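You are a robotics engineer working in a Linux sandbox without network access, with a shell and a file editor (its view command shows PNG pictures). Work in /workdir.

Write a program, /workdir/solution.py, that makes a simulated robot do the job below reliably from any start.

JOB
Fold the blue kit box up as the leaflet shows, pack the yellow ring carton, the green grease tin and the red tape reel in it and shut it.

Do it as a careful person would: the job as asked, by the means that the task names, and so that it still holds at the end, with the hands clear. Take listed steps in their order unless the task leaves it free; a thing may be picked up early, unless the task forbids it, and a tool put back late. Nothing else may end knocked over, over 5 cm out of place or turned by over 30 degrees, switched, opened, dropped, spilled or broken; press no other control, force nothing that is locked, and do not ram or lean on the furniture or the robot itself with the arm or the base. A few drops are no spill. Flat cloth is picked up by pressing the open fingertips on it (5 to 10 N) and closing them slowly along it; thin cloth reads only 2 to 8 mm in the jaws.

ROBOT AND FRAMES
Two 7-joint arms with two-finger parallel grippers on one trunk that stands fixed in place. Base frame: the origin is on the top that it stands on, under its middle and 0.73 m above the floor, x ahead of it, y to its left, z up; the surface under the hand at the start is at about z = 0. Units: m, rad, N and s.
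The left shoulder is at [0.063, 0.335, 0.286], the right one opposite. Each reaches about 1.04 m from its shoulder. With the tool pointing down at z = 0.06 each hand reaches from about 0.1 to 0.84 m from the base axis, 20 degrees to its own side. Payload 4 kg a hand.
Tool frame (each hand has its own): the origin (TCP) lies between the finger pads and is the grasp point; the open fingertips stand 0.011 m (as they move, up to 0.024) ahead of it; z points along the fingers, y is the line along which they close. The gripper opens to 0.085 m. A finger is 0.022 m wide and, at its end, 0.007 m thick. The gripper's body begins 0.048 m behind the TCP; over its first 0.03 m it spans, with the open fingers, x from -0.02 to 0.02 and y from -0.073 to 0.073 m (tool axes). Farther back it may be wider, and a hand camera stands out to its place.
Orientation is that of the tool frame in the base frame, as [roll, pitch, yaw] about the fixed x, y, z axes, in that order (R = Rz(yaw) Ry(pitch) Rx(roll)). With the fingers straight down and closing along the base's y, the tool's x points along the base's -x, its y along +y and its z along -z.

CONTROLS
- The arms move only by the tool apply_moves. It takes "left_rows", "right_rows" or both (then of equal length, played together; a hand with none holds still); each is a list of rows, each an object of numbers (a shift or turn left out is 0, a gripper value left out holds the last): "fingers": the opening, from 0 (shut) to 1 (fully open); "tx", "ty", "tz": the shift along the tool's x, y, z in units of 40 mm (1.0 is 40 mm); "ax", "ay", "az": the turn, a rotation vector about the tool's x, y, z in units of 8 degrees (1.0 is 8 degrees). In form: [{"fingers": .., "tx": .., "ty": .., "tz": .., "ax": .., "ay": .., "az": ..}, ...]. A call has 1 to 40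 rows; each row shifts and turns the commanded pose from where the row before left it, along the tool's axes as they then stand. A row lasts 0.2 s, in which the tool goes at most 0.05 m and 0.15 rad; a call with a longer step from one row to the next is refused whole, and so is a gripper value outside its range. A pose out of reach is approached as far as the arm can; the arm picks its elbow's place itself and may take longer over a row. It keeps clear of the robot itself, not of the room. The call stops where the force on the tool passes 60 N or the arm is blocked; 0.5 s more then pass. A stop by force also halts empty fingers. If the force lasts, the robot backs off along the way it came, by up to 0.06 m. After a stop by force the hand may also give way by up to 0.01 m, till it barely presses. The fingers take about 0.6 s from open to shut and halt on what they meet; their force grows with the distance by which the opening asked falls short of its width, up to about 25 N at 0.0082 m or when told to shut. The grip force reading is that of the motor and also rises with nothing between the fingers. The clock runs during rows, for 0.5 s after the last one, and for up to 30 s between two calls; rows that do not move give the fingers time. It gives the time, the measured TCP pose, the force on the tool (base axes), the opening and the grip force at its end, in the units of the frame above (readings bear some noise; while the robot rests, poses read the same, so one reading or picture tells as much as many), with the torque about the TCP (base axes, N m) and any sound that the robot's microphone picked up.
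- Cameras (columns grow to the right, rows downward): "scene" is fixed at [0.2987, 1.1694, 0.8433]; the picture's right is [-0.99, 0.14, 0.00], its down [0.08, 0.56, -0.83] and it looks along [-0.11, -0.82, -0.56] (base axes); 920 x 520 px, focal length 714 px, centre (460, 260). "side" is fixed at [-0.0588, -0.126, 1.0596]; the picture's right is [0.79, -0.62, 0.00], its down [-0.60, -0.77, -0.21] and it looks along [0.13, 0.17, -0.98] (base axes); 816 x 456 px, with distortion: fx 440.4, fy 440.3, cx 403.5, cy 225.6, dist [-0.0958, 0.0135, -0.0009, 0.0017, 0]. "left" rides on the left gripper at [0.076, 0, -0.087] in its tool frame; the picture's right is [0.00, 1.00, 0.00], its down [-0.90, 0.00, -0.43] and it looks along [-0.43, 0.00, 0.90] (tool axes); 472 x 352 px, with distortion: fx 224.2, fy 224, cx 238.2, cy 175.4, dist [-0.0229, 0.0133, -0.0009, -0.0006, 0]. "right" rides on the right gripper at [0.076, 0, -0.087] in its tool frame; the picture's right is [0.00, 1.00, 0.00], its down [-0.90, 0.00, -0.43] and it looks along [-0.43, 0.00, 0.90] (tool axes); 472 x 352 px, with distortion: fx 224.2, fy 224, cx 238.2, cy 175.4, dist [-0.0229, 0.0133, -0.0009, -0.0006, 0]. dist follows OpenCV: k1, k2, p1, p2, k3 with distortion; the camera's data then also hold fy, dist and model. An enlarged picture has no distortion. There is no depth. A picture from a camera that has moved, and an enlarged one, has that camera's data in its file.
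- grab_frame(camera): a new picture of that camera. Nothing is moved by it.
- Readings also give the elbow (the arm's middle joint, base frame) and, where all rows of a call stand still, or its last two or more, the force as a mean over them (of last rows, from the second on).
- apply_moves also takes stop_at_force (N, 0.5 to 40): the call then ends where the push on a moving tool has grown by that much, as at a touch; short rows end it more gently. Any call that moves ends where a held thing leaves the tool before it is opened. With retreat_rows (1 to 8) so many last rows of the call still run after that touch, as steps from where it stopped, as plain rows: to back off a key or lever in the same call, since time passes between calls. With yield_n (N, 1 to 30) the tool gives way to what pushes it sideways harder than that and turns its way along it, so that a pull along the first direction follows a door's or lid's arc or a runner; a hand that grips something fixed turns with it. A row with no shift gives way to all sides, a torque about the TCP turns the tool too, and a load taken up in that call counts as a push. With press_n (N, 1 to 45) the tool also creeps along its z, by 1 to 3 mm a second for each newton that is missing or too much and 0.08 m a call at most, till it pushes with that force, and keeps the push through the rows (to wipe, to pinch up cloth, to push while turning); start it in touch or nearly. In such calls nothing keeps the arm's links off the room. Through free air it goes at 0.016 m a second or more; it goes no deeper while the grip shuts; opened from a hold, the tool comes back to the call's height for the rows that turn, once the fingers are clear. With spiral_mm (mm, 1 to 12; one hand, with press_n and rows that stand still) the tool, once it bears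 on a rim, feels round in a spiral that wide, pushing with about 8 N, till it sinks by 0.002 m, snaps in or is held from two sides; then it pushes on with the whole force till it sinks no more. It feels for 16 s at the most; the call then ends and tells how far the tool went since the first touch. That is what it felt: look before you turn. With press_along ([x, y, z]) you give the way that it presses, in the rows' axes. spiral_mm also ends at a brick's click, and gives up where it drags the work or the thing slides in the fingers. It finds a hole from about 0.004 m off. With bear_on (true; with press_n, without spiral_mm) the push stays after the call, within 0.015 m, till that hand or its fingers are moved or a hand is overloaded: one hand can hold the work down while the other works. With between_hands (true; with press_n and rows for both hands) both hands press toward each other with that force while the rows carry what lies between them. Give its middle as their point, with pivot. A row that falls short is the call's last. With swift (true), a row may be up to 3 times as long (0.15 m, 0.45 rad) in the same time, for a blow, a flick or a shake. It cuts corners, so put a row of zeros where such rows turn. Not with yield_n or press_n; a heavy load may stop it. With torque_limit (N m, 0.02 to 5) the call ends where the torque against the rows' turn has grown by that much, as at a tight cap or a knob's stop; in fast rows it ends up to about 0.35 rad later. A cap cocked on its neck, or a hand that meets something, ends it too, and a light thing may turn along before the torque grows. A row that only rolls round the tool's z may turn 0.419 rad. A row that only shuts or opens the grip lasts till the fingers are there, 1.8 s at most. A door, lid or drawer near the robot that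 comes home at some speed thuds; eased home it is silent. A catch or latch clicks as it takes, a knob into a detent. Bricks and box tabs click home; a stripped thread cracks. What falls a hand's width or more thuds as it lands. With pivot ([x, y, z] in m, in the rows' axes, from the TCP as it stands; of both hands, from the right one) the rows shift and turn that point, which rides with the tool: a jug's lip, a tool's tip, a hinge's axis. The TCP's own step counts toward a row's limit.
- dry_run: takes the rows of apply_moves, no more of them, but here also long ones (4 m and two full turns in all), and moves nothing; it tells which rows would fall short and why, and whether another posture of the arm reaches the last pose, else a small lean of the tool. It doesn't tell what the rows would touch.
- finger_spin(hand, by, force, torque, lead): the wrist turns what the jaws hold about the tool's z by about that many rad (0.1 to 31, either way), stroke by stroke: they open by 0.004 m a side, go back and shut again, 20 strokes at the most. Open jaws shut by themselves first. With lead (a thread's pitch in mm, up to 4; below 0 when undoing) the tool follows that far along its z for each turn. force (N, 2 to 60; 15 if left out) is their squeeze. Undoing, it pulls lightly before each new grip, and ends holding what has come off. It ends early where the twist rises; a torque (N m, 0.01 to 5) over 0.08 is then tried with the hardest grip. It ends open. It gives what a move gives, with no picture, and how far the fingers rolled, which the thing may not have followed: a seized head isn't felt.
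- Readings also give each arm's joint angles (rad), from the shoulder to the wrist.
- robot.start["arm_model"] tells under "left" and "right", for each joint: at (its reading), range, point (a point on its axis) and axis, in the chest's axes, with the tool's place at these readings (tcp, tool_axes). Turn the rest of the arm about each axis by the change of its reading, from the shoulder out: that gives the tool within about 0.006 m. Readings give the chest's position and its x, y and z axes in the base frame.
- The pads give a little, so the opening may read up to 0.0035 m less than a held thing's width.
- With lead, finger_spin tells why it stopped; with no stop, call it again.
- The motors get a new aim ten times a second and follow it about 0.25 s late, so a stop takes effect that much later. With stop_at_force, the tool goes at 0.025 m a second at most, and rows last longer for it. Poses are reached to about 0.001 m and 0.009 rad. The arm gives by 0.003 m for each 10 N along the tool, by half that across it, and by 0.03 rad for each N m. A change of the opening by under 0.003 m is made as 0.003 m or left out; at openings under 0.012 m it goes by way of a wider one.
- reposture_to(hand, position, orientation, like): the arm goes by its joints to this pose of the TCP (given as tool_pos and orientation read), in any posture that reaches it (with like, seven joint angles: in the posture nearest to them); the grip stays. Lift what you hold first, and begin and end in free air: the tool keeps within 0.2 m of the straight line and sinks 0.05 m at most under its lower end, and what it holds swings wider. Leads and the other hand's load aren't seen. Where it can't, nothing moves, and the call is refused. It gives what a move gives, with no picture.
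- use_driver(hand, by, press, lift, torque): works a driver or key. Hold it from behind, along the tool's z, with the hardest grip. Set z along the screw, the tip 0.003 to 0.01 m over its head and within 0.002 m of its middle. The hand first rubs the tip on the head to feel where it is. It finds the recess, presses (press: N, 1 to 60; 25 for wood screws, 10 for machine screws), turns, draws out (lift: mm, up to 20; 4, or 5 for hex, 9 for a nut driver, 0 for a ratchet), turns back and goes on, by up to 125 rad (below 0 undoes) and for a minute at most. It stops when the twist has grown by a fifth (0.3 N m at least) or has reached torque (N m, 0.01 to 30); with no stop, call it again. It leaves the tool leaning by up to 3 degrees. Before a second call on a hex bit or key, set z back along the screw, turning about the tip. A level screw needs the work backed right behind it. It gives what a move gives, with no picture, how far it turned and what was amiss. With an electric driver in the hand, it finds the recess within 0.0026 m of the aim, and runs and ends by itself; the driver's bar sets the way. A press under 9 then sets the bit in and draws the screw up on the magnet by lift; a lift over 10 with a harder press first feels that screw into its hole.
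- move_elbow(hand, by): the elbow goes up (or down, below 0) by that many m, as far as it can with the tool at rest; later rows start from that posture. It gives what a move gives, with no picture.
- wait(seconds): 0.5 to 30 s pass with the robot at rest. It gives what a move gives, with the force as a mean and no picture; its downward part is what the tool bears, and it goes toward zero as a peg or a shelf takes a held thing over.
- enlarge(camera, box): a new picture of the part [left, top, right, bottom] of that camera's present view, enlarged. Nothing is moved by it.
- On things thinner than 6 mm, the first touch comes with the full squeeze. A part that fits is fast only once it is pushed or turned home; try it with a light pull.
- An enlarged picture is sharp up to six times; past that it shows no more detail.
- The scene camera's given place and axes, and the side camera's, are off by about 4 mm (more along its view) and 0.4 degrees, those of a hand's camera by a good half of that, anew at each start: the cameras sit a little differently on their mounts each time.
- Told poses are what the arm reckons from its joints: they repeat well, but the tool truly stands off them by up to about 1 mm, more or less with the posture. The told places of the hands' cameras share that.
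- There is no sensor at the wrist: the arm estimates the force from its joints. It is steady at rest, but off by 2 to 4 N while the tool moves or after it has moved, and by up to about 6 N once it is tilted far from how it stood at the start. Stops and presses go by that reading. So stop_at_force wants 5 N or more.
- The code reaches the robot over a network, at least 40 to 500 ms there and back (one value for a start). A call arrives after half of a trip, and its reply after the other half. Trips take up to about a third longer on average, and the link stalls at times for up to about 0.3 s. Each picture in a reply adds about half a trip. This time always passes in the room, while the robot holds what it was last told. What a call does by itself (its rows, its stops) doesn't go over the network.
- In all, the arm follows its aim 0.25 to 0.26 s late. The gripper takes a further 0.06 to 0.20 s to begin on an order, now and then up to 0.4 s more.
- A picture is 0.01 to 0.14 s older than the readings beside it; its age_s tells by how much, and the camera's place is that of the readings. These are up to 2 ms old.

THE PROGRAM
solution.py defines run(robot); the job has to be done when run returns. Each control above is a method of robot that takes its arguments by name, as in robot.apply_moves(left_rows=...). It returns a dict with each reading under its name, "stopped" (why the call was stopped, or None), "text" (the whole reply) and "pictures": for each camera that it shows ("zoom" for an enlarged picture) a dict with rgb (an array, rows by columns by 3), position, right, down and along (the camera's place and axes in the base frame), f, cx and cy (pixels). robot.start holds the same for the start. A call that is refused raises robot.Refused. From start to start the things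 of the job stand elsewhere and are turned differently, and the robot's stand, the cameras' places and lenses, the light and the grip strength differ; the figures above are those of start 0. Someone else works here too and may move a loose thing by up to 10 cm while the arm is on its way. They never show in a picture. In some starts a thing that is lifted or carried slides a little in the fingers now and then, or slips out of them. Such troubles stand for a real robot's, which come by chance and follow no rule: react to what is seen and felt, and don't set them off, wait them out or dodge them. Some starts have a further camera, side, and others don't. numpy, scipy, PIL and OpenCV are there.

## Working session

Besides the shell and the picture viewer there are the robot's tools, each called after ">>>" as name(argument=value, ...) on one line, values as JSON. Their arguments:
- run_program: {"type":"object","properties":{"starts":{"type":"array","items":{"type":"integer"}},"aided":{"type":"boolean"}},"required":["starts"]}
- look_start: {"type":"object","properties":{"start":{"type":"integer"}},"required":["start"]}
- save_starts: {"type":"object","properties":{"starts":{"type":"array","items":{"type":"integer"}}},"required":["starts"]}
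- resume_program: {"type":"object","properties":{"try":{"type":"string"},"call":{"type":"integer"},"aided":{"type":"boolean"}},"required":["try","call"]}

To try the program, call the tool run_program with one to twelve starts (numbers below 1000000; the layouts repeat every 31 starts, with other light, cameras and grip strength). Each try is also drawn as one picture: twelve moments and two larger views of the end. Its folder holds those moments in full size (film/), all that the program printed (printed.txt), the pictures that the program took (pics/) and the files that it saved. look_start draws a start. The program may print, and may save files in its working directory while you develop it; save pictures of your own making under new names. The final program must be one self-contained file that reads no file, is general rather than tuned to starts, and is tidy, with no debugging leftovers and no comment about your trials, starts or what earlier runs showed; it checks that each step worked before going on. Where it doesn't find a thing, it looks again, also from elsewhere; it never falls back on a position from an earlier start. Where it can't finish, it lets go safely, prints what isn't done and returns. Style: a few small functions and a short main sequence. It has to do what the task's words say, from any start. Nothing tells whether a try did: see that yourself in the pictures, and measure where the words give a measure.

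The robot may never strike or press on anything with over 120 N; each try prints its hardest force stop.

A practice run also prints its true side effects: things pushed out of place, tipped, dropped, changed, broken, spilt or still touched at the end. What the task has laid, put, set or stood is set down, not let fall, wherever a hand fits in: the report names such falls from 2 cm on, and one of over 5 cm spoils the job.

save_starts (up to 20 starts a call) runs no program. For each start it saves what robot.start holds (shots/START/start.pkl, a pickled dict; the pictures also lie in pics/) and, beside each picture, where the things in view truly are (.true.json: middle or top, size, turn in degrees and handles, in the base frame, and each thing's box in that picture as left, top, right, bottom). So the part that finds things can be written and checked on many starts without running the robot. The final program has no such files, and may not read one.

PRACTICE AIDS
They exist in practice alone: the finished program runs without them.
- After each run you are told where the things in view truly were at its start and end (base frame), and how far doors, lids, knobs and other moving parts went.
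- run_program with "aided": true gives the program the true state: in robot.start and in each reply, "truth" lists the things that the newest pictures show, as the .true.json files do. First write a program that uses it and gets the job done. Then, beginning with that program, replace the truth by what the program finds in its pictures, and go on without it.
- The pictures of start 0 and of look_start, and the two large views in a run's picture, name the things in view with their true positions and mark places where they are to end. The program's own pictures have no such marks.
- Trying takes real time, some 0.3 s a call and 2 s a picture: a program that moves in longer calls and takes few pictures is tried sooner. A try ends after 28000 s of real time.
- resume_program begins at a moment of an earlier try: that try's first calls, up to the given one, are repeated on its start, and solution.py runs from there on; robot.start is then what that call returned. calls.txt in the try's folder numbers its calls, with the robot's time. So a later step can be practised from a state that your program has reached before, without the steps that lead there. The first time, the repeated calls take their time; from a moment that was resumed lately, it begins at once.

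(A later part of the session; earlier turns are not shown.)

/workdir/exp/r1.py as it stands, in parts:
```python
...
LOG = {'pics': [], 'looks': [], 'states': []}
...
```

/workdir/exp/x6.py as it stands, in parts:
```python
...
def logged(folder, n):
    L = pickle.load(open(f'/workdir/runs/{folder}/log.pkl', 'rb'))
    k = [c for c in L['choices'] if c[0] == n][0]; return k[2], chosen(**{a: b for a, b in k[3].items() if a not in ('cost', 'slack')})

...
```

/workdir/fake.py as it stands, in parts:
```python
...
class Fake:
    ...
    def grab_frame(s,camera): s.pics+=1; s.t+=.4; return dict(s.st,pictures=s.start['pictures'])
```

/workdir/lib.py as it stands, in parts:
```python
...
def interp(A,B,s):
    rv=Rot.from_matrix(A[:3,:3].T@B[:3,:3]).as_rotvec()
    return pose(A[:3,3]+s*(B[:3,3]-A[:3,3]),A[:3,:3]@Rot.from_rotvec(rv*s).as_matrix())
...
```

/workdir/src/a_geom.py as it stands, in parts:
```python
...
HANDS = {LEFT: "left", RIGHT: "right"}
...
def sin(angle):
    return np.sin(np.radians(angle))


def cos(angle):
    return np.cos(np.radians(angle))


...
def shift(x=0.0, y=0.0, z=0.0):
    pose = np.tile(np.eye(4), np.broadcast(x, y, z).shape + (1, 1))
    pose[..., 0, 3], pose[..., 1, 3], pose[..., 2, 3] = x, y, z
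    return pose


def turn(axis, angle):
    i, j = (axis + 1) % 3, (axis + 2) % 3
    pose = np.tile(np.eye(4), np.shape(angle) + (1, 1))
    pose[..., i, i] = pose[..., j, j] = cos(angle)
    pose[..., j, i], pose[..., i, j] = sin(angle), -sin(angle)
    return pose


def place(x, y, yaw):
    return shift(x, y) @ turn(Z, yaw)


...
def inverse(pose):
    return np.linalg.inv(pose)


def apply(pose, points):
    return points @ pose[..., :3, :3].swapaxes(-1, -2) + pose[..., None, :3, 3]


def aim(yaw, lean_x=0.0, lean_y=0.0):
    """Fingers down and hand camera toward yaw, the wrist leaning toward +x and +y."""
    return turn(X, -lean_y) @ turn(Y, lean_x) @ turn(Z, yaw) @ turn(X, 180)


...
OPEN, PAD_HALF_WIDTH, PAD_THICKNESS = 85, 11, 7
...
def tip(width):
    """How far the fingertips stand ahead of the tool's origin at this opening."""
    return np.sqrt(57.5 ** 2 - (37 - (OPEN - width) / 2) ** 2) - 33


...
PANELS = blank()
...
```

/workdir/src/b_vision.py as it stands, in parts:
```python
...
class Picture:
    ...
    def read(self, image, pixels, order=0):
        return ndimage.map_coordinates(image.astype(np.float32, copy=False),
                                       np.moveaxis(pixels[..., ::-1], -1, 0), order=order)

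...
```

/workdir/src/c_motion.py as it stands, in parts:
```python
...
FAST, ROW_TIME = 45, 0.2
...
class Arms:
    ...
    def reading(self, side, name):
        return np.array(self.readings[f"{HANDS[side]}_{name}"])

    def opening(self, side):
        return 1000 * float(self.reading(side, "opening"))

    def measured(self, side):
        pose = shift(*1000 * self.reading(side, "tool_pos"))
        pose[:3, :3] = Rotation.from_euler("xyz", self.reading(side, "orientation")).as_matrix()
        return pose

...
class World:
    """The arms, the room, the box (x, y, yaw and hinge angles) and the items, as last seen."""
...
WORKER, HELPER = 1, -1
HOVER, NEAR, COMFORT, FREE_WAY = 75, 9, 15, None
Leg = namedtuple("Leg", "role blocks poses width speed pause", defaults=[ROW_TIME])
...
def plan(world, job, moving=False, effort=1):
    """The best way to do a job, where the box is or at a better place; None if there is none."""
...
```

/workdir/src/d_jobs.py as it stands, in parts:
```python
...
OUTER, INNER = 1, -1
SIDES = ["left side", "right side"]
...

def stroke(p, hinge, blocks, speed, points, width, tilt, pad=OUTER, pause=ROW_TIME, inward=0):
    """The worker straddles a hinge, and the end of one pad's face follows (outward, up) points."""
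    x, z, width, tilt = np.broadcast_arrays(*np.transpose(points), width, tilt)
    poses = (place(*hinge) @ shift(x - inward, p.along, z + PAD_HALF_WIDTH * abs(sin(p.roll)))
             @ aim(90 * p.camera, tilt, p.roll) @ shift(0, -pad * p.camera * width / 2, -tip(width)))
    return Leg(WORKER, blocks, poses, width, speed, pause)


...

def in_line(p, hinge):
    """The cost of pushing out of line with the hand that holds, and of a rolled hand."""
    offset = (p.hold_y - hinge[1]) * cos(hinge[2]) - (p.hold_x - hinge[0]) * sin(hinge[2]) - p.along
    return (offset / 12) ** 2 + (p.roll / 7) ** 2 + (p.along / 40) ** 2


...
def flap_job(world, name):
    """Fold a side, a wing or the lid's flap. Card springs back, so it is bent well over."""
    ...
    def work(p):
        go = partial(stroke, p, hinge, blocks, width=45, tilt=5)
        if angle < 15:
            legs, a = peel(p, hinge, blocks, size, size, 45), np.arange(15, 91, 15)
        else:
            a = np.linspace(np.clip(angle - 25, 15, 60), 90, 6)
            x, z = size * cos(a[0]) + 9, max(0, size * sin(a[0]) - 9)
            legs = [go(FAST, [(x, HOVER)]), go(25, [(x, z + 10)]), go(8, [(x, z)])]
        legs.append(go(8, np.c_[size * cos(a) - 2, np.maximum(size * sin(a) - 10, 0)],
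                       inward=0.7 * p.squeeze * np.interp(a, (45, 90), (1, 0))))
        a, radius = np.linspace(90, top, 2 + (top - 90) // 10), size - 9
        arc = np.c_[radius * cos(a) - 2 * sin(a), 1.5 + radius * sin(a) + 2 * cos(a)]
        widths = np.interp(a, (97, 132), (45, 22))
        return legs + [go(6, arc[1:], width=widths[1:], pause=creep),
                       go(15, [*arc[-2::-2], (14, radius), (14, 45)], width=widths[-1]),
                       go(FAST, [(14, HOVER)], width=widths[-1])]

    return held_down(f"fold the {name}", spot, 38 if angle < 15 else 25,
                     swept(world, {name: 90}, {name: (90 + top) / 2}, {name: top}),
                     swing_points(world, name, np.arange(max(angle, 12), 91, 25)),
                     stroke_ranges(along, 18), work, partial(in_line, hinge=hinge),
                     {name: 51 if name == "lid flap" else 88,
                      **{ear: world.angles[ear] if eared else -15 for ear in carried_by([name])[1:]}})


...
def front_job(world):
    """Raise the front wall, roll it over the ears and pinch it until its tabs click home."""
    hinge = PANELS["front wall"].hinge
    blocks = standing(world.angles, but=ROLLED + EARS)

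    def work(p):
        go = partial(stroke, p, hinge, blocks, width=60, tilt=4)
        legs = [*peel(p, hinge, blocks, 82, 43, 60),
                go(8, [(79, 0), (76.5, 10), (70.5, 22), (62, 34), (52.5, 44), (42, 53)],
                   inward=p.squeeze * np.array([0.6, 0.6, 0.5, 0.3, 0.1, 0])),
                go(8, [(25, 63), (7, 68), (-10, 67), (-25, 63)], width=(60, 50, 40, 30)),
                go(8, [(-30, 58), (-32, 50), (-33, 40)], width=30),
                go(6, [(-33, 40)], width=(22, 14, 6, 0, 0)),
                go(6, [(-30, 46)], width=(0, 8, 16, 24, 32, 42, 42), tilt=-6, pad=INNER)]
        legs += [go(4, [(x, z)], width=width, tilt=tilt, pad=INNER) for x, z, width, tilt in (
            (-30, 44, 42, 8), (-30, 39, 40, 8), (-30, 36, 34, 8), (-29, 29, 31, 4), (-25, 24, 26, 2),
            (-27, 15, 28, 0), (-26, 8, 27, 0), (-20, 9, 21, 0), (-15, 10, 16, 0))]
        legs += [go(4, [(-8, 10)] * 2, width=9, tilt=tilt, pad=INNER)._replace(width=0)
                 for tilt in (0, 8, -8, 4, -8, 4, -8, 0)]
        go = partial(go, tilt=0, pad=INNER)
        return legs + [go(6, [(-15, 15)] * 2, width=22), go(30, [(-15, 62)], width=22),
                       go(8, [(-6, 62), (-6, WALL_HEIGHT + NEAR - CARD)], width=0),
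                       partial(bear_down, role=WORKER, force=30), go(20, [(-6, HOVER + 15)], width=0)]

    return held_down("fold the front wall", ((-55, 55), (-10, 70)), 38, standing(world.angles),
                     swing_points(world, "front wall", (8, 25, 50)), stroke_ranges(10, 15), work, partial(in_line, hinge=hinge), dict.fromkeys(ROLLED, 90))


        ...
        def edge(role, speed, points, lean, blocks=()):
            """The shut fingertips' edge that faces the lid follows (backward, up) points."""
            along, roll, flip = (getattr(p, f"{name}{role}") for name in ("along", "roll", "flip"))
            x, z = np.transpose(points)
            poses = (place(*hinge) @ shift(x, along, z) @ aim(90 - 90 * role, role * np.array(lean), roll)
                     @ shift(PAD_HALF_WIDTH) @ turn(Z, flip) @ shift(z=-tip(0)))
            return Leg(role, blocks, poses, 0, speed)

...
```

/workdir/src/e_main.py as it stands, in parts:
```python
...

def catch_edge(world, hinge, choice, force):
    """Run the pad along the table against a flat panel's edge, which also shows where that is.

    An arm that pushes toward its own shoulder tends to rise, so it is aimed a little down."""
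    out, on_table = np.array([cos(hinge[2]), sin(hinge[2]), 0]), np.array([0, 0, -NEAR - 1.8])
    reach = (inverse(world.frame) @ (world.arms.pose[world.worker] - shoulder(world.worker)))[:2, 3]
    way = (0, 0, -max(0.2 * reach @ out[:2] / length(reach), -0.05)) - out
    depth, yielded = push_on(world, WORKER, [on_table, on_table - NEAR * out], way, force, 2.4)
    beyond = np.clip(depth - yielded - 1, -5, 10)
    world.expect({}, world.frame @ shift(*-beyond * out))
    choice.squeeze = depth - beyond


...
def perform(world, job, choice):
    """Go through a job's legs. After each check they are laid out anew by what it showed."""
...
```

```bash
cd /workdir && cat src/b_vision.py && cat src/dev.py && cat exp/r1.py
```

```text
# ---------------------------------------------------------------- pictures

class Picture:
    """An undistorted picture, sorted by colour, with the place of its camera."""

    def __init__(self, camera, data, mount, robot_balls):
        self.camera, self.robot_balls = camera, robot_balls
        self.told = shift(*np.multiply(data["position"], 1000))
        axes = np.transpose([data["right"], data["down"], data["along"]])
        self.told[:3, :3] = Rotation.from_matrix(axes).as_matrix()
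        self.pose = self.told @ mount
        self.focal = np.array([data["f"], data.get("fy", data["f"])])
        self.centre = np.array([data["cx"], data["cy"]]) - 0.5
        lens = np.eye(3)
        lens[:2, :2], lens[:2, 2] = np.diag(self.focal), self.centre
        rgb = cv2.undistort(np.ascontiguousarray(data["rgb"]), lens,
                            np.array(data.get("dist", np.zeros(5)), float)).astype(np.float32)
        self.size = np.array(rgb.shape[1::-1])
        self.sort_colours(rgb)

    def sort_colours(self, rgb):
        """The wood of the table serves as the white balance."""
        logs = np.log(cv2.GaussianBlur(rgb, (0, 0), 0.8) + 8)
        red, blue = logs[..., 0] - logs[..., 1], logs[..., 2] - logs[..., 1]
        wood = (red - blue > 0.5) & (abs(red + 0.7 * blue) < 0.3)
        cast = 0.07, -0.11
        if wood.mean() > 0.05:
            wood &= red - blue > np.median((red - blue)[wood])
            cast = np.median(red[wood]) - 0.255, np.median(blue[wood]) + 0.37
        red, blue = red - cast[0], blue - cast[1]
        warmth, tint, lit = red - blue, red + 0.69 * blue, logs.max(-1) > 4
        self.colours = {"blue": warmth < -0.42,
                        "wood": (warmth > 0.28) & (abs(tint) < 0.12) & lit,
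                        "yellow": (tint < -0.13) & (red > -0.1) & (blue < -0.22) & lit,
                        "green": (red < -0.2) & (blue < 0.05),
                        "red": (red > 0.35) & (tint > 0.28) & lit}
        self.card = cv2.GaussianBlur(rgb[..., 2] - 0.4 * rgb[..., 0], (0, 0), 0.6)
        self.coolness = -warmth

    def project(self, points, pose=None):
        """Pixels of points; those behind the camera land far outside the picture."""
        local = apply(inverse(self.pose if pose is None else pose), points)
        return local[..., :2] / np.maximum(local[..., 2:], 1e-3) * self.focal + self.centre

    def rays(self, pixels):
        rays = lifted((pixels - self.centre) / self.focal, 1) @ self.pose[:3, :3].T
        return rays / length(rays)[:, None]

    def holds(self, pixels, margin=0):
        return ((pixels >= margin) & (pixels <= self.size - 1 - margin)).all(-1)

    def read(self, image, pixels, order=0):
        return ndimage.map_coordinates(image.astype(np.float32, copy=False),
                                       np.moveaxis(pixels[..., ::-1], -1, 0), order=order)

    def hidden(self, points):
        """Whether the robot stands between the camera and each point."""
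        middles, radii = self.robot_balls
        middles, points = middles - self.pose[:3, 3], points - self.pose[:3, 3]
        along = (points / length(points)[:, None]) @ middles.T
        covered = (middles ** 2).sum(-1) - along ** 2 < (radii + 1) ** 2
        return (covered & (along > 0) & (length(middles) > radii + 5)
                & (along < length(points)[:, None])).any(-1)


def from_above(pictures, colour, points):
    """Whether any picture shows this colour at each of the points."""
    return np.any([picture.read(picture.colours[colour], picture.project(points))
                   for picture in pictures], 0)


def grid(low, high, step):
    ticks = [np.arange(a, b, step) for a, b in zip(low, high)]
    return np.stack(np.meshgrid(*ticks, [0.0], indexing="ij"), -1)[..., 0, :]


# ---------------------------------------------------------------- finding the box

def prisms():
    """Each panel, and each tab, as (panel, outline, bounding planes, which faces are blue)."""
    shapes = [(name, panel.outline) for name, panel in PANELS.items()]
    shapes += [("inner wall", [(x, -166.5), (x + 34, -166.5), (x + 34, -163.5), (x, -163.5)])
               for x in (-62, 28)]
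    for name, outline in shapes:
        middles, ways = border(outline, 1000)
        normals = ways[:, ::-1] * (1, -1)
        planes = np.r_[np.c_[lifted(normals, 0), -(normals * middles).sum(1)],
                       [(0, 0, -1, 0), (0, 0, 1, -CARD)]]
        joined = [any(cv2.pointPolygonTest(np.float32(other), tuple(point), False) > 0
                      for _, other in shapes) for point in middles + 0.5 * normals]
        yield name, outline, planes, np.array(joined + [True, True])


PRISMS = list(prisms())


def cast_rays(origin, rays, poses):
    """How far each ray goes until it meets the box, and whether it is blue there."""
    depth, blue = np.full(len(rays), np.inf), np.zeros(len(rays), bool)
    for name, _, planes, blue_faces in PRISMS:
        planes = planes @ inverse(poses[name])
        rate = rays @ planes[:, :3].T + 1e-12
        reach = -(planes[:, :3] @ origin + planes[:, 3]) / rate
        entry = np.where(rate < 0, reach, -np.inf)
        hit = entry.max(1) < np.minimum(np.where(rate > 0, reach, np.inf).min(1), depth)
        depth[hit], blue[hit] = entry[hit].max(1), blue_faces[entry[hit].argmax(1)]
    return depth, blue


def edge_marks():
    """Points on the edges of both faces of the flat blank: panel, point and direction."""
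    marks = [(list(PANELS).index(name), *point, z, *way, 0) for name, outline, _, _ in PRISMS
             for point, way in zip(*border(outline, 5)) for z in (0, CARD)]
    marks = np.array(marks)
    return marks[:, 0].astype(int), marks[:, 1:4], marks[:, 4:]


MARK_PANEL, MARK_POINT, MARK_WAY = edge_marks()


def box_state(values):
    """Panel poses in the room from x, y, yaw and the hinge angles."""
    values = np.moveaxis(values, -1, 0)
    return {name: place(*values[:3]) @ pose
            for name, pose in folded(dict(zip(HINGES, values[3:]))).items()}


def marks_at(poses, marks, ahead=0):
    stack = np.stack(list(poses.values()), -3)[..., MARK_PANEL[marks], :, :]
    return apply(stack, (MARK_POINT + ahead * MARK_WAY)[marks, None])[..., 0, :]


def blue_borders(picture, poses):
    """The marks at which blue should end in the picture: index, pixel and outward normal."""
    marks = np.arange(len(MARK_PANEL))
    points = marks_at(poses, marks)
    marks = marks[picture.holds(picture.project(points), 5) & ~picture.hidden(points)]
    pixels, eye = picture.project(points[marks]), picture.pose[:3, 3]
    normals = (picture.project(marks_at(poses, marks, 1)) - pixels)[:, ::-1] * (1, -1)
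    normals /= length(normals)[:, None] + 1e-9
    depths, blue = zip(*(cast_rays(eye, picture.rays(pixels + s * normals), poses) for s in (-.2, .2)))
    seen = (blue[0] != blue[1]) & (np.minimum(*depths) > length(points[marks] - eye) - 4)
    return marks[seen], pixels[seen], (normals * np.where(blue[0], 1, -1)[:, None])[seen]


def border_offsets(picture, pixels, normals, reach):
    """How many pixels farther out the blue really ends; NaN where no such border is near."""
    steps = np.arange(-reach - 2, reach + 2.1, 0.5)
    line = pixels[:, None] + steps[:, None] * normals[:, None]
    card, cool = picture.read(picture.card, line, 1), picture.read(picture.coolness, line, 1)
    drop = card[:, :-2] - card[:, 2:]
    before, here, after = drop[:, 2:-4], drop[:, 3:-3], drop[:, 4:-2]
    good = ((here >= before) & (here > after) & (here > 0.08 * card[:, :-8] + 1.5)
            & (cool[:, :-8] > 0.4) & (cool[:, :-8] - np.minimum(cool[:, 8:], cool[:, 6:-2]) > 0.2))
    best = np.where(good, here / (1 + (steps[4:-4] / reach) ** 2), -1).argmax(1)[:, None]
    before, here, after, good = (np.take_along_axis(a, best, 1)[:, 0] for a in (before, here, after, good))
    peak = steps[4:-4][best[:, 0]] + 0.25 * (after - before) / (2 * here - before - after + 1e-6)
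    return np.where(good, peak, np.nan)


def agreement(pictures, values):
    """For each expected bit of border: its panel, and whether the pictures show it there."""
    poses, panels, found = box_state(values), [], []
    for picture in pictures:
        marks, pixels, normals = blue_borders(picture, poses)
        panels.append(MARK_PANEL[marks])
        found.append(abs(border_offsets(picture, pixels, normals, 2)) < 1.5)
    return np.concatenate(panels), np.concatenate(found)


def mount_pose(values):
    x, y, z, a, b, c = np.moveaxis(values, -1, 0)
    return shift(x, y, z) @ turn(X, a) @ turn(Y, b) @ turn(Z, c)


def fit_borders(pictures, values, doubt, cameras=()):
    """Fit the box's values, each within its doubt, and the mounts of the named cameras."""
    count = len(values)
    prior = np.r_[values, np.zeros(6 * len(cameras))]
    doubt = np.r_[doubt, [2.5, 2.5, 2.5, 0.3, 0.3, 0.3] * len(cameras)]
    values = prior.copy()
    for reach in (9, 7, 5, 3, 2, 2):
        nudged = values + 0.01 * np.r_[np.zeros((1, len(values))), np.eye(len(values))]
        poses = box_state(nudged[:, :count])
        matrix, vector = np.diag(doubt ** -2.0), (prior - values) / doubt ** 2
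        for picture in pictures:
            eyes = picture.pose[None]
            if picture.camera in cameras:
                at = count + 6 * cameras.index(picture.camera)
                eyes = picture.told @ mount_pose(nudged[:, at:at + 6])
                picture.pose = eyes[0]
            marks, pixels, normals = blue_borders(picture, {name: p[0] for name, p in poses.items()})
            offsets = border_offsets(picture, pixels, normals, reach)
            slopes = ((picture.project(marks_at(poses, marks), eyes)[1:] - pixels) * normals).sum(-1) / 0.01
            weights = np.nan_to_num(0.5 / (1 + (3 * offsets / reach) ** 2))
            matrix += (slopes * weights) @ slopes.T
            vector += slopes @ (weights * np.nan_to_num(offsets))
        values += np.linalg.solve(matrix, vector)
    return values[:count], dict(zip(cameras, mount_pose(values[count:].reshape(-1, 6))))


def rough_place(pictures, values, reach, twist):
    """The place, within reach and twist of values, at which the box covers most blue."""
    faces = []
    for name, pose in folded(dict(zip(HINGES, values[3:]))).items():
        points = grid(BOUNDS[name][0, :2] + 4, BOUNDS[name][1, :2], 22).reshape(-1, 3)
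        faces.append(apply(pose, points + (0, 0, CARD)))
    faces = np.vstack(faces)
    blues = [cv2.GaussianBlur(np.float32(p.colours["blue"]) - 1.5 * np.float32(p.colours["wood"]),
                              (0, 0), 2) for p in pictures]

    def cost(p):
        points = apply(place(p.x, p.y, p.yaw)[:, 0], faces)
        votes = sum(picture.read(blue, picture.project(points)) for picture, blue in zip(pictures, blues))
        return -np.clip(votes, -1.5, 1).mean(-1)

    x, y, yaw = values[:3]
    best, _ = search(cost, {"x": (x - reach, x + reach), "y": (y - reach, y + reach),
                            "yaw": (yaw - twist, yaw + twist)}, islands=32, rounds=20)
    return np.r_[best.x, best.y, best.yaw, values[3:]]


def scan_hinge(pictures, values, name):
    """The angle of one hinge that the pictures bear out best; its present one if they don't tell."""
    def score(angle):
        _, found = agreement(pictures, np.r_[values[:at], angle, values[at + 1:]])
        return found.sum() - 0.7 * (~found).sum()

    at = 3 + HINGES.index(name)
    angles = np.r_[values[at], np.arange(-63 if name.endswith("ear") else 0, 113, 3.5)]
    scores = np.array([score(angle) for angle in angles]) - 0.04 * abs(angles - values[at])
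    return angles[scores.argmax()]


# ---------------------------------------------------------------- finding the items

Sighting = namedtuple("Sighting", "x y yaw doubt")
COMPASS = np.c_[cos(np.arange(0, 360, 10)), sin(np.arange(0, 360, 10))]


def fit_item(picture, name, pixels):
    """The place at which the item's outline fits round these pixels."""
    def misfit(values):
        outline = picture.project(apply(place(*values), rims))
        return ((outline @ COMPASS.T).max(0) - extent) * scale

    rims = np.r_[item_rim(name, 1), item_rim(name, ITEM_HEIGHT + 1)]
    extent = (pixels @ COMPASS.T).max(0)
    eye, ray = picture.pose[:3, 3], picture.rays(pixels.mean(0)[None])[0]
    distance = (eye[2] - ITEM_HEIGHT / 2) / max(-ray[2], 0.05)
    scale = distance / picture.focal[0]
    if not 500 < len(pixels) * scale ** 2 < 15000:
        return None
    fit = min((least_squares(misfit, [*(eye + distance * ray)[:2], yaw], loss="soft_l1", max_nfev=25)
               for yaw in ([0] if ITEMS[name].round else [0, 60, 120])), key=lambda f: f.cost)
    return Sighting(*fit.x, np.abs(fit.fun).mean() + distance / 300)


def sightings(pictures, name):
    """Everything of the item's colour and about its shape, surest first."""
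    found = []
    for picture in pictures:
        mask = cv2.morphologyEx(np.uint8(picture.colours[ITEMS[name].colour]), cv2.MORPH_CLOSE,
                                np.ones((5, 5)))
        count, labels, stats, _ = cv2.connectedComponentsWithStats(mask)
        for label in range(1, count):
            if stats[label, cv2.CC_STAT_AREA] > 40:
                found.append(fit_item(picture, name, np.argwhere(labels == label)[:, ::-1]))
    return sorted((s for s in found if s and s.doubt < 10), key=lambda s: s.doubt)


# ---------------------------------------------------------------- the room

def signed_distance(solid, step):
    outside, inside = ndimage.distance_transform_edt(~solid), ndimage.distance_transform_edt(solid)
    return np.float32(step * np.where(solid, 0.5 - inside, outside - 0.5))


class Room:
    """The table, the walls at its back and ends, and whatever stands on it for good."""
    STEP = 10
    STAND_HEIGHT, STAND_SLOPE, CLUTTER_HEIGHT = 275, 1.96, 100

    def __init__(self, pictures, box, items):
        self.pictures, self.box = pictures, box
        self.find_table()
        self.low = np.array([-950.0, -1100.0, 0.0])
        cells = grid(self.low[:2], (950, 1100), self.STEP)
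        points = apply(self.frame, cells)
        on_table = self.on_table(points)
        trunk = self.trunk_heights(points, 0)
        bare = from_above(pictures, "wood", points) | self.under_blank(points, 15)
        bare |= self.trunk_heights(points, 25) > 0
        for item in items:
            bare |= length(points[..., :2] - item[:2]) < 60
        taken = ndimage.binary_opening(on_table & ~bare, np.ones((3, 3)))
        heights = np.maximum(self.clutter_heights(taken), trunk)
        heights[(cells[..., 0] > self.extent[1, 0]) | (cells[..., 1] < self.extent[0, 1])
                | (cells[..., 1] > self.extent[1, 1])] = 2000
        self.heights = heights
        self.space = signed_distance(np.arange(0, 800, self.STEP) < heights[..., None], self.STEP)
        self.floor = signed_distance(taken | ~on_table, self.STEP)[..., None]
        self.into = (inverse(self.frame @ shift(*self.low))[:3] / self.STEP).astype(np.float32)

    def on_table(self, points):
        points = apply(inverse(self.frame), points)[..., :2]
        return ((points > self.extent[0]) & (points < self.extent[1])).all(-1)

    def under_blank(self, points, margin):
        x, y, _ = np.moveaxis(apply(inverse(self.box), points), -1, 0)
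        return (abs(x) < np.interp(y, (-165, -128, 124, 255, 304), (76, 120, 120, 108, 60)) + margin) & (
            abs(y - 69) < 235 + margin)

    @staticmethod
    def trunk_heights(points, margin):
        """The arms' feet and the mast between them."""
        x, y = points[..., 0], abs(points[..., 1])
        return np.select([(x < 30 + margin) & (x > -350) & (y < 35 + margin),
                          np.hypot(x - 60, y - 330) < 52 + margin,
                          (np.hypot(x, y) < 54 + margin) | (abs(x) < 88 + margin) & (y < 28 + margin)],
                         [2000, 330, 120])

    def find_table(self):
        """frame has its x across the table toward the back wall; extent is the table in it."""
        points = grid((-900, -1100), (1100, 1100), self.STEP)
        wood = ndimage.binary_opening(from_above(self.pictures, "wood", points), np.ones((4, 4)))
        labels, _ = ndimage.label(wood)
        wood &= np.bincount(labels.ravel())[labels] > 150
        ways = np.arange(0, 180, 0.5)
        across = points[wood][:, :2] @ np.array([cos(ways), sin(ways)])
        way = ways[np.ptp(np.percentile(across, (0.5, 99.5), axis=0), axis=0).argmin()]
        print_on_leaflet = from_above(self.pictures, "blue", points) & ~self.under_blank(points, 30)
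        offsets = apply(turn(Z, -way), points[print_on_leaflet] - self.box[:3, 3])
        self.frame = turn(Z, way + 180 * (np.sign(offsets[abs(offsets[:, 1]) < 500, 0]).sum() < 0))
        feet = apply(inverse(self.frame), np.array([shoulder(side)[:3, 3] for side in HANDS]))[:, :2]
        known = np.r_[apply(inverse(self.frame), points[wood])[:, :2], feet + (60, 150), feet - (0, 150)]
        self.extent = np.array([known.min(0), known.max(0)]) + [[-5], [5]]

    def clutter_heights(self, taken):
        """What reaches far back is a leaflet's stand, which slopes away; the rest is low."""
        runs, _ = ndimage.label(taken, [[0, 1, 0]] * 3)
        rows = np.indices(taken.shape)[0]
        behind = rows - ndimage.minimum(rows, runs, np.arange(runs.max() + 1))[runs]
        slope = np.minimum(self.STAND_SLOPE * self.STEP * (behind + 1), self.STAND_HEIGHT)
        deep = np.bincount(runs.ravel())[runs] * self.STEP > 110
        heights = taken * np.where(deep, slope, self.CLUTTER_HEIGHT)
        return ndimage.grey_dilation(heights, (1, 5))

    def lookup(self, field, points):
        cells = self.into[:, :3] @ points.reshape(-1, 3).T.astype(np.float32) + self.into[:, 3:] + 0.5
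        index = np.ravel_multi_index(cells.astype(int), field.shape, mode="clip")
        return field.ravel()[index].reshape(points.shape[:-1])

    def gap(self, points):
        return self.lookup(self.space, points)

    def floor_gap(self, points):
        """How far inside the bare table top each point lies, seen from above."""
        return self.lookup(self.floor, points)


# ================================================================ development only
import pickle, time, os
np.set_printoptions(precision=1, suppress=True, linewidth=200)


class Tap:
    """Wraps the robot: keeps the truth, and the pictures with their readings."""
    def __init__(self, robot):
        self.r, self.start, self.Refused = robot, robot.start, robot.Refused
        self.truth, self.n, self.shots, self.now = {}, 0, [], 0
        self.note(robot.start)

    def note(self, reply):
        self.now = reply.get('time', self.now)
        for t in reply.get('truth') or []:
            self.truth[t['name'].replace('blue kit box ', '')] = dict(t, at=self.now)
        return reply

    def __getattr__(self, name):
        def call(**k):
            self.n += 1
            return self.note(getattr(self.r, name)(**k))
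        return call
import glob, copy
OVERRIDE, LIMIT, UNTIL, TALK = True, 3, None, False
ORIGINAL = False
class Stop(Exception): pass
LOG = {'pics': [], 'looks': [], 'states': []}
short = lambda n: ''.join(w[0] for w in n.split())


def truth_box(tap, values, since):
    v = values.copy(); fresh = []
    b = tap.truth.get('blue kit box')
    if b and b['at'] >= since:
        v[:3] = b['centre'][0] * 1000, b['centre'][1] * 1000, values[2] + wrap(b['yaw'] - values[2]); fresh += [0, 1, 2]
    for i, n in enumerate(HINGES):
        t = tap.truth.get(n)
        if t and t['at'] >= since: v[3 + i] = t['now']; fresh.append(3 + i)
    return v, fresh


def dump():
    pickle.dump(LOG, open('log.pkl', 'wb'))


def instrument(tap):
    G = globals()
    picture0, locate0, item0, perform0, arrange0 = World.picture, locate_box, locate_item, perform, arrange

    def picture(self, camera, reply=None):
        first = reply is not None
        reply = reply or self.robot.grab_frame(camera=camera)
        pic = picture0(self, camera, reply)
        pic.index, pic.time = len(LOG['pics']), tap.now
        LOG['pics'].append(dict(camera=camera, first=first, balls=pic.robot_balls, mount=self.mounts[camera], time=tap.now,
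                                data={k: v for k, v in reply['pictures'][camera].items() if k != 'rgb'}))
        return pic
    World.picture = picture

    settle0 = Arms.settle
    def settle(self):
        d = [length(1000 * self.reading(s, "elbow") - elbow_place(joints(self.pose[s], s), s)) for s in HANDS]
        m = [apart(self.pose[s], self.measured(s)) for s in HANDS]
        LOG.setdefault('drift', []).append((tap.n, d, m))
        if max(d) > 110 or np.max(m) > 8: print(f' (drift {max(d):.0f} short {np.max(m):.0f} @{tap.n})', end='')
        settle0(self)
    Arms.settle = settle

    def locate(world, pictures, unsure=()):
        prior = world.box.copy()
        ok = locate0(world, pictures, unsure)
        true, fresh = truth_box(tap, world.box, pictures[0].time - 0.01)
        LOG['looks'].append(dict(kind='box', pics=[p.index for p in pictures], prior=prior, unsure=list(unsure), fit=world.box.copy(), ok=ok, true=true, fresh=fresh, job=LOG.get('job')))
        names = ['x', 'y', 'yaw'] + [short(n) for n in HINGES]
        err = true - world.box
        bad = [f'{names[i]} {world.box[i]:.0f}/{true[i]:.0f}' for i in fresh if abs(err[i]) > (2.5 if i < 2 else 1.5 if i == 2 else 7)]
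        if (bad or not ok) and TALK: print('    !', '' if ok else 'LOST', ', '.join(bad))
        if unsure: print(' >', ' '.join(f'{short(n)}={true[3 + HINGES.index(n)]:.0f}' for n in unsure if n in list(unsure)[:1] or not n.endswith('ear')), f'mv{length(true[:2] - prior[:2]):.0f}', f'clicks {world.arms.clicks}' * ('front wall' in unsure), end='')
        if OVERRIDE and fresh:
            if abs(err[:2]).max() > 3 or abs(err[2]) > 1.5: world.box[:3] = true[:3]
            world.box[3:] = np.where(abs(err[3:]) > 7, true[3:], world.box[3:])
            return True
        return ok
    G['locate_box'] = locate

    def locate_it(world, pictures, name, reach=130):
        prior = world.item_pose(name)
        ok = item0(world, pictures, name, reach)
        t = tap.truth.get(ITEMS[name].colour + ' ' + name); t = t if t and t['at'] >= pictures[0].time - 0.01 else None
        LOG['looks'].append(dict(kind='item', name=name, pics=[p.index for p in pictures], prior=prior, reach=reach, fit=world.item_pose(name), ok=ok, true=t, packed=name in world.packed, box=world.box.copy()))
        if t:
            true = place(t['centre'][0] * 1000, t['centre'][1] * 1000, t['yaw']); d = length(true[:2, 3] - world.item_pose(name)[:2, 3])
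            if TALK and (d > (3 if reach < 100 else 12) or not ok and reach < 100): print('    !', name, 'seen' if ok else 'unseen', f'off {d:.0f}', end='; ')
            if OVERRIDE and reach < 100 and (d > 3 or not ok) and length(true[:2, 3] - prior[:2, 3]) < reach:
                old = spot_of(prior)[2]; world.put(name, place(*true[:2, 3], old + wrap(2 * (t['yaw'] - old)) / 2 * (not ITEMS[name].round))); return True
        return ok
    G['locate_item'] = locate_it

    def perf(world, job, c):
        LOG['job'] = job.name; save(world)
        if world.tries[job.name] >= (5 if job.name.startswith('move') else LIMIT) or UNTIL and job.name.startswith(UNTIL): print('STOP before', job.name, [int(a) for a in world.box[3:]]); raise Stop
        print(f"[{tap.n} {tap.now:.0f}s] {job.name.replace('fold the ', '').replace('the ', '')} {'RL'[int(c.side[0, 0]) > 0]}{c.cost:.0f}/{c.slack:.0f}", end='')
        LOG.setdefault('choices', []).append((tap.n, tap.now, job.name, {k: float(v[0, 0]) for k, v in vars(c).items() if np.shape(v) == (1, 1)}, world.box.copy()))
        try: perform0(world, job, c)
        except Trouble as e: print(' ', end=''); raise
        finally: dump()
        print()
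    G['perform'] = perf

    def save(world):
        LOG['states'].append(dict(n=tap.n, time=tap.now, world={k: copy.deepcopy(v) for k, v in vars(world).items() if k not in ('robot', 'arms', 'room')},
                                  arms={k: copy.deepcopy(v) for k, v in vars(world.arms).items() if k not in ('robot', 'readings')},
                                  where=np.r_[world.arms.measured(LEFT)[:3, 3], world.arms.measured(RIGHT)[:3, 3]]))
        if not os.path.exists('room.pkl'):
            room = {k: v for k, v in vars(world.room).items() if k not in ('pictures', 'space')}; pickle.dump(room, open('room.pkl', 'wb'))

    def arr(world, *a, **k):
        save(world); return arrange0(world, *a, **k)
    G['arrange'] = arr


def load_room(folder):
    room = Room.__new__(Room); vars(room).update(pickle.load(open(folder + '/room.pkl', 'rb')))
    room.space = signed_distance(np.arange(0, 800, room.STEP) < room.heights[..., None], room.STEP)
    return room


def restore(tap):
    if 'left_tool_pos' not in tap.start: tap.start = dict(tap.start, **tap.wait(seconds=0.5))
    tap.start.setdefault('pictures', {})
    world = World(tap); where = np.r_[world.arms.measured(LEFT)[:3, 3], world.arms.measured(RIGHT)[:3, 3]]
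    for f in sorted(glob.glob('/workdir/runs/*/log.pkl'))[::-1]:
        if 'from' in pickle.load(open(f, 'rb')) and ORIGINAL: continue
        for s in pickle.load(open(f, 'rb'))['states']:
            if abs(s['time'] - tap.start['time']) < 30 and abs(s['where'] - where).max() < 1.5:
                vars(world).update(s['world']); world.tries = Counter(); vars(world.arms).update(s['arms']); world.room = load_room(os.path.dirname(f)); tap.n = s['n']; LOG['from'] = (os.path.dirname(f).split('/')[-1], s['n'])
                return world
    raise Exception('no state')


run0 = run


def run(robot):
    tap = Tap(robot); instrument(tap)
    if robot.start.get('time', 1) > 0:
        world = restore(tap); G = globals(); G['World'] = lambda r: world; G['survey'] = lambda w: None
    try: run0(tap)
    except Stop: pass
    finally: dump(); print(f'end {tap.now:.0f}s cpu {time.process_time():.0f}')
```

```bash
cd /workdir && cat exp/x0.py exp/x6.py exp/x9.py exp/x11.py exp/x12.py ch.py t4.py
```

```text
def peek(world, names, waits=(0,), tag='', zoom=False):
    tap = world.robot; s = ''; a = world.arms
    for t in waits:
        if t: tap.wait(seconds=t)
        tap.grab_frame(camera=HANDS[world.worker])
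        if any(tap.truth[n]['at'] < tap.now for n in names): tap.grab_frame(camera=HANDS[-world.worker])
        s += ' '.join(f"{short(n)}={tap.truth[n]['now']:.0f}" for n in names) + ' | '
    B = inverse(world.frame); b = tap.truth['blue kit box']
    d = apply(B, np.array([b['centre']]) * 1000)[0, :2]
    s += f'box {d.round()} {wrap(b["yaw"] - world.box[2]):.0f}'
    for side in (world.worker, -world.worker):
        s += f' F{(B[:3, :3] @ a.reading(side, "ft_force")).round().astype(int)}e{(B[:3, :3] @ (a.measured(side) - a.pose[side])[:3, 3]).round().astype(int)}'
    print(f'\n  {tag}', s, end='')

def with_peeks(job, at):
    def legs(p):
        out = []
        for i, leg in enumerate(job.legs(p)): out += [leg] + ([partial(at[i], tag=i)] if i in at else [])
        return out
    return job._replace(legs=legs)

def chosen(**k):
    c = one(SimpleNamespace(**k)); c.cost = c.slack = 0; return c
def verbose():
    G = globals(); play0 = Arms.play; push0 = push_on
    def push(world, role, via, way, force, stiffness):
        a = world.arms; s = world.worker * role; R = world.frame[:3, :3]
        def play(self, steps, carrying=False):
            try: play0(self, steps, carrying)
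            finally: print(f' F{(R.T @ (a.reading(s, "ft_force") - world.idle_force)).round().astype(int)}e{(R.T @ (a.measured(s) - a.pose[s])[:3, 3]).round(1)}', end='')
        Arms.play = play; print('\n  push', role, end='')
        try: return push0(world, role, via, way, force, stiffness)
        finally: Arms.play = play0
    G['push_on'] = push

def split(job, which):
    def legs(p):
        out = []
        for i, leg in enumerate(job.legs(p)):
            out += [leg._replace(poses=leg.poses[:, k:k + 1], width=np.broadcast_to(leg.width, leg.poses.shape[1])[k]) for k in range(leg.poses.shape[1])] if i in which else [leg]
        return out
    return job._replace(legs=legs)

def logged(folder, n):
    L = pickle.load(open(f'/workdir/runs/{folder}/log.pkl', 'rb'))
    k = [c for c in L['choices'] if c[0] == n][0]; return k[2], chosen(**{a: b for a, b in k[3].items() if a not in ('cost', 'slack')})

def padpeek(name):
    def f(world, tag):
        peek(world, [name], tag=tag); a = world.arms; s = world.worker; o = a.opening(s)
        P = apply(inverse(world.frame @ place(*PANELS[name].hinge)) @ a.measured(s), np.array([(x, y * o / 2, tip(o)) for x in (-11, 11) for y in (-1, 1)]))
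        P = P[P[:, 0] > P[:, 0].mean()]; print(f' pad {P[P[:, 2].argmin()]}', end='')
    return f
ORIGINAL = True
def run0(robot):
    world = World(robot); verbose()
    name, c = logged(*LOG['from']); name = name[9:]; c.frame = world.frame[None, None]
    job = flap_job(world, name)
    if REPLAN: c = plan(world, job, effort=2)
    def look(world, tag):
        peek(world, [name], tag=tag); a = world.arms
        P = apply(inverse(world.frame @ place(*PANELS[name].hinge)) @ a.measured(world.worker), np.array([(x, y, tip(0)) for x in (-11, 11) for y in (-7, 7)]))
        print(f' pad {P[P[:, 0].argmin()]}', end='')
    try: perform(world, with_peeks(job, {7: look}), c)
    except Trouble as e: print(e)
REPLAN = False
ORIGINAL = True
def run0(robot):
    world = World(robot); a = world.arms; tap = world.robot
    name, c = logged(*LOG['from']); name = name[9:]; c.frame = world.frame[None, None]
    job = flap_job(world, name); legs0 = job.legs; hinge = PANELS[name].hinge; size = 39 if name in SIDES else 30.5
    cam = c.camera[0, 0]; end = np.sign(c.roll[0, 0]); print({k: round(float(v[0, 0])) for k, v in vars(c).items() if np.shape(v) == (1, 1)})
    def look(world):
        s = world.worker; tap.grab_frame(camera=HANDS[s]); b = tap.truth['blue kit box']; ang = tap.truth[name]['now']
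        H = place(b['centre'][0] * 1000, b['centre'][1] * 1000, b['yaw']) @ place(*hinge); o = a.opening(s); T = inverse(H) @ a.measured(s)
        P = apply(T, np.array([(x * 11 * end * cam, cam * o / 2, tip(o)) for x in (1, -1)]))
        f = H[:3, :3].T @ (a.reading(s, 'ft_force') - world.idle_force); zb = 1.5 + size * sin(ang) - 1.5 * cos(ang); xb = size * cos(ang) + 1.5 * sin(ang)
        print(f'\na{ang:.1f} z{P[0, 2]:.1f} m{zb - P[0, 2]:.1f},{zb - P[1, 2]:.1f} pen{xb - P[0, 0]:.1f},{xb - P[1, 0]:.1f} y{P[0, 1]:.1f} F{f[0]:.0f},{f[1]:.0f},{f[2]:.0f} w{o:.1f} t{-np.degrees(np.arcsin(T[0, 2])):.1f}', end='')
    def legs(p):
        L = legs0(p); arc = L[7]; out = L[:7] + [look]
        if not hasattr(p, 'frame'): return L
        P = [blend(arc.poses[0, 0], arc.poses[0, 1], -1.0), blend(arc.poses[0, 0], arc.poses[0, 1], -0.5)]
        for k in range(3): P += [arc.poses[0, k], blend(arc.poses[0, k], arc.poses[0, k + 1], 0.5)]
        for pose in P + [arc.poses[0, 3]]: out += [arc._replace(poses=pose[None, None], width=45, pause=0), look]
        return out
    try: perform(world, job._replace(legs=legs), c)
    except Trouble as e: print(e)
# peel every flat panel that can be reached, and tell how it went
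def run0(robot):
    world = World(robot); survey(world); tap = world.robot; a = world.arms; G = globals(); perform_ = perform
    catch0 = catch_edge
    def catch(world, hinge, choice, force):
        n = tap.n; catch0(world, hinge, choice, force); f = (world.frame @ place(*hinge))[:3, :3].T @ (a.reading(world.worker, 'ft_force') - world.idle_force)
        n = tap.n - n; print(f' |F{f[0]:.0f},{f[2]:.0f}x{n}', end='')
    G['catch_edge'] = catch
    for name in SIDES + WINGS + ['lid flap']:
        job = flap_job(world, name); c = plan(world, job, effort=2); legs0 = job.legs
        if not c or c.in_the_way: continue
        def look(world):
            tap.grab_frame(camera=HANDS[world.worker]); f = (world.frame @ place(*PANELS[name].hinge))[:3, :3].T @ (a.reading(world.worker, 'ft_force') - world.idle_force)
            print(f' a{tap.truth[name]["now"]:.0f} F{f[0]:.0f}', end='')
        def hold(world): print(f' r{c.roll[0, 0]:.0f} H{a.reading(-world.worker, "ft_force")[2]:.0f}', end='')
        def legs(p):
            L = legs0(p); return L[:5] + [hold] + L[5:8] + [look] + L[8:12] + [look, L[13], look] + L[-3:]
        try: perform(world, job._replace(legs=legs), c)
        except Trouble as e: print(str(e)[:40]); back_off(world)
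G0 = globals(); observe0 = observe
def observe(world, expected=(), moved_to=None): observe0(world, {k: 14 for k in expected if not k.endswith('ear')}, moved_to)
import pickle,sys
for f in sys.argv[2:]:
    L=pickle.load(open(f'runs/{f}/log.pkl','rb'))
    for n,t,name,c,box in L.get('choices',[]):
        if any(k in name for k in sys.argv[1].split(',')): print(f[4:],n,name[5:],box[:3].round().astype(int).tolist(),' '.join(f'{k}={v:.0f}' for k,v in c.items() if not k.endswith('-1') or 'shut' in name))
# offline run of the planner on a layout, with perfect sight
import sys,os,glob
os.environ['OMP_NUM_THREADS']=os.environ['OPENBLAS_NUM_THREADS']='1'
exec(''.join(open(f).read() for f in sorted(glob.glob('src/[a-e]_*.py'))+['src/dev.py']))
from fake import Fake
from layouts import things
def make(n):
    f=Fake(n,globals()); w=World(f); T=things(n); b=T['blue kit box']
    w.box[:3]=b['centre'][0]*1000,b['centre'][1]*1000,b['yaw']
    for k,it in ITEMS.items():
        t=T.get(it.colour+' '+k) or {'centre':[-.0,-.55],'yaw':0}; w.items[k]=(t['centre'][0]*1000,t['centre'][1]*1000,t['yaw'])
    seen=[w.picture(c,f.start) for c in w.mounts]
    l=T.get('leaflet') or {'centre':{10:[-.30,.2],26:[-.34,-.2]}[n],'yaw':90}
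    L=place(l['centre'][0]*1000,l['centre'][1]*1000,l['yaw'])
    global from_above
    real=from_above; of=Room.find_table
    def find(s):
        global from_above
        of(s)
        if n not in (10,26):
            q=apply(inverse(s.frame@L*1 if False else s.frame),L[None,:3,3])[0]
        from_above=lambda pics,c,P:~((abs(apply(inverse(L),P)[...,:2])<(225,108)).all(-1))
    Room.find_table=find; w.room=Room(seen,w.frame,w.items.values()); Room.find_table=of; from_above=real
    w.arms.get_ready(); return f,w
def observe(world,expected=(),moved_to=None): world.expect(dict(expected),moved_to)
def still_there(world,frame): pass
def item_still_there(world,name): pass
def item_in_place(world,name): pass
def bear_down(world,role,force): pass
def catch_edge(world,hinge,choice): pass
def gently(world): pass
def edge_is_held(world,hinge): pass
def take_hold(world,name): world.held=name
op=perform
def perform(world,job,c):
    t=world.robot.t; op(world,job,c)
    short=''.join(x[0] for x in job.name.split()[2:]) if job.name.startswith('fold') else job.name.split()[0]
    out.append(f"{short}:{'RL'[int(c.side[0,0])>0]}{c.cost:.0f}/{c.slack:.0f}"+(f"{world.box[:3].round().astype(int).tolist()}" if short=='move' else ''))
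    if V: print('  ',out[-1],f'{world.robot.t-t:.0f}s',{k:round(float(v[0,0]),1) for k,v in vars(c).items() if np.shape(v)==(1,1)})
V='-v' in sys.argv
if __name__=='__main__':
  for n in [int(a) for a in sys.argv[1:] if a!='-v']:
    f,w=make(n); out=[]; t0=time.process_time()
    try:
        for _ in range(30):
            jobs=next_jobs(w)
            if not jobs: break
            perform(w,*arrange(w,jobs))
    except Trouble as e: out.append('TROUBLE '+str(e))
    except ValueError as e:
        if V: raise
        out.append('ERR '+str(e)[:40])
    print(n,f'sim {f.t:.0f} cpu {time.process_time()-t0:.0f}',' '.join(out),flush=True)
```

View /workdir/start0/pics/000_scene.png

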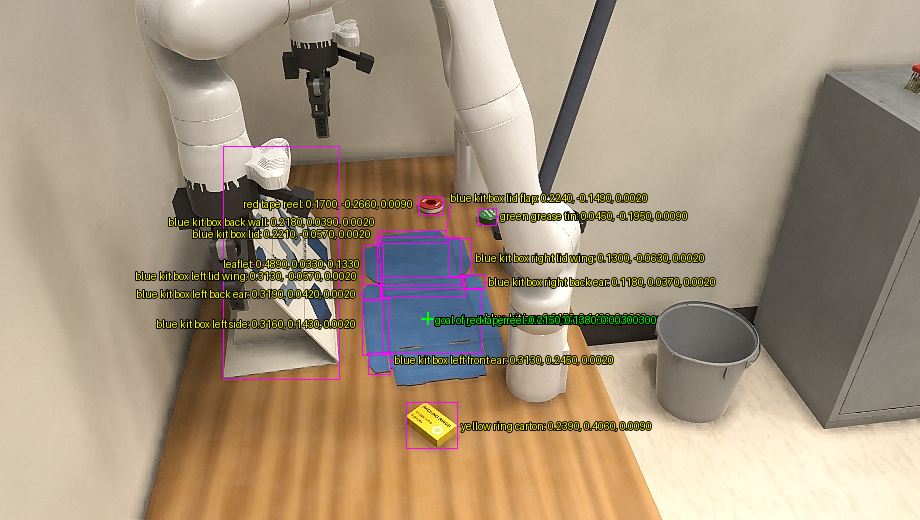

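```bash
cd /workdir && cp -r src src_bak2 && python - <<'E'
import re
s=open('src/d_jobs.py').read()
a=s.index('def stroke(p, hinge'); b=s.index('def in_line')
new='''def stroke(p, hinge, blocks, speed, points, width, tilt, pad=OUTER, pause=ROW_TIME, inward=0, roll=None, twist=0):
    """The worker straddles a hinge, and the end of one pad's face follows (outward, up) points."""
    x, z, width, tilt = np.broadcast_arrays(*np.transpose(points), width, tilt)
    roll = p.roll if roll is None else roll
    poses = (place(*hinge) @ shift(x - inward + PAD_HALF_WIDTH * abs(sin(twist)), p.along,
                                   z + PAD_HALF_WIDTH * abs(sin(roll)))
             @ turn(Z, twist) @ aim(90 * p.camera, tilt, roll) @ shift(0, -pad * p.camera * width / 2, -tip(width)))
    return Leg(WORKER, blocks, poses, width, speed, pause)


def stroke_ranges(along, roll):
    return {"camera": [-1, 1], "along": (-along, along), "roll": (-roll, roll)}


PEEL_RANGES = {"rock": [-1, 1], "squeeze": [6]}
PEEL = SimpleNamespace(force=13, rock=14, lead=9, trail=5, ramp=12, hold=28)


def peel(p, hinge, blocks, size, radius, width):
    """Get a pad under the edge of a flat panel, and bend the panel up a little.

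    One corner of the pad lifts the edge by friction while the pad rocks onto its other corner,
    which is then turned in below the edge."""
    go = partial(stroke, p, hinge, blocks, width=width, tilt=4.5, roll=0, twist=-PEEL.lead * p.rock)
    a = np.arange(10, 36, 5)
    return [go(FAST, [(size + NEAR, HOVER)]), go(30, [(size + NEAR, NEAR)]), partial(catch_edge, hinge=hinge, choice=p),
            go(5, [(size, -1.5)] * 6, inward=p.squeeze, roll=PEEL.rock * p.rock * np.array([0.25, 0.5, 0.75, 1, 1, 1]),
               twist=p.rock * np.array([-PEEL.lead] * 4 + [0, PEEL.trail])),
            go(5, np.c_[size - radius * (1 - cos(a)) - 1, radius * sin(a) - 5], inward=p.squeeze,
               tilt=np.interp(a, (5, 20), (4.5, PEEL.ramp)), twist=PEEL.trail * p.rock * np.interp(a, (20, 35), (1, 0)),
               roll=p.roll + (PEEL.rock * p.rock - p.roll) * np.interp(a, (15, 35), (1, 0))),
            partial(edge_is_held, hinge=hinge)]


'''
s=s[:a]+new+s[b:]
s=s.replace('''legs, a = peel(p, hinge, blocks, size, size, 45), np.arange(15, 91, 15)''','''legs, a = peel(p, hinge, blocks, size, size, 45), np.arange(45, 91, 15)''')
s=s.replace('''spot, 38 if angle < 15 else 25,''','''spot, PEEL.hold,''')
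s=s.replace('''stroke_ranges(along, 18), work,''','''{**stroke_ranges(along, 18), **PEEL_RANGES}, work,''')
s=s.replace('''stroke_ranges(10, 15), work, partial(in_line, hinge=hinge), dict''','''{**stroke_ranges(10, 15), **PEEL_RANGES}, work, partial(in_line, hinge=hinge), dict''')
open('src/d_jobs.py','w').write(s)
s=open('src/e_main.py').read()
s=s.replace('def catch_edge(world, hinge, choice, force):','def catch_edge(world, hinge, choice):').replace('way, force, 2.4)','way, PEEL.force, 2.4)')
open('src/e_main.py','w').write(s)
E
cat > exp/y1.py <<'E'
# trace of the rocking peel at a logged flap job
ORIGINAL = True
def run0(robot):
    world = World(robot); a = world.arms; tap = world.robot
    name, c0 = logged(*LOG['from']); name = name[9:]
    job = front_job(world) if name == 'front wall' else flap_job(world, name); legs0 = job.legs; hinge = PANELS[name].hinge; size = 39 if name in SIDES else 30.5
    c = plan(world, job, effort=2); cam = c.camera[0, 0]; end = c.rock[0, 0]
    print({k: round(float(v[0, 0])) for k, v in vars(c).items() if np.shape(v) == (1, 1)})
    def look(world):
        s = world.worker; tap.grab_frame(camera=HANDS[s]); b = tap.truth['blue kit box']; ang = tap.truth[name]['now']
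        B = place(b['centre'][0] * 1000, b['centre'][1] * 1000, b['yaw']); H = B @ place(*hinge); o = a.opening(s); T = inverse(H) @ a.measured(s)
        P = apply(T, np.array([(x * 11 * end * cam, -cam * o / 2, tip(o)) for x in (-1, 1)]))
        if P[:, 0].mean() < 20: P = apply(T, np.array([(x * 11 * end * cam, cam * o / 2, tip(o)) for x in (-1, 1)]))
        f = H[:3, :3].T @ (a.reading(s, 'ft_force') - world.idle_force); zb = 1.5 + size * sin(ang) - 1.5 * cos(ang); xb = size * cos(ang) + 1.5 * sin(ang)
        h = H[:3, :3].T @ a.reading(-s, 'ft_force'); look.first = getattr(look, 'first', H); d = (inverse(look.first) @ H)[0, 3]
        print(f'\na{ang:.1f} z{P[:, 2].min():.1f} m{zb - P[0, 2]:.1f},{zb - P[1, 2]:.1f} pen{xb - P[0, 0]:.1f},{xb - P[1, 0]:.1f} F{f[0]:.0f},{f[1]:.0f},{f[2]:.0f} H{h[0]:.0f},{h[1]:.0f},{h[2]:.0f} d{d:.1f}', end='')
    def legs(p):
        L = legs0(p); out = L[:6] + [look, L[6], look]
        for leg, at in ((L[7], (1, 3, 4, 5)), (L[8], (0, 1, 2, 3, 5))):
            k0 = 0
            for k in at: out += [leg._replace(poses=leg.poses[:, k0:k + 1], width=45), look]; k0 = k + 1
        return out + L[9:11] + [look] + L[11:]
    try: perform(world, job._replace(legs=legs), c)
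    except Trouble as e: print(e)
E
./mk2 exp/r1.py exp/x0.py exp/x6.py exp/y1.py
```

```text
(no output)
```

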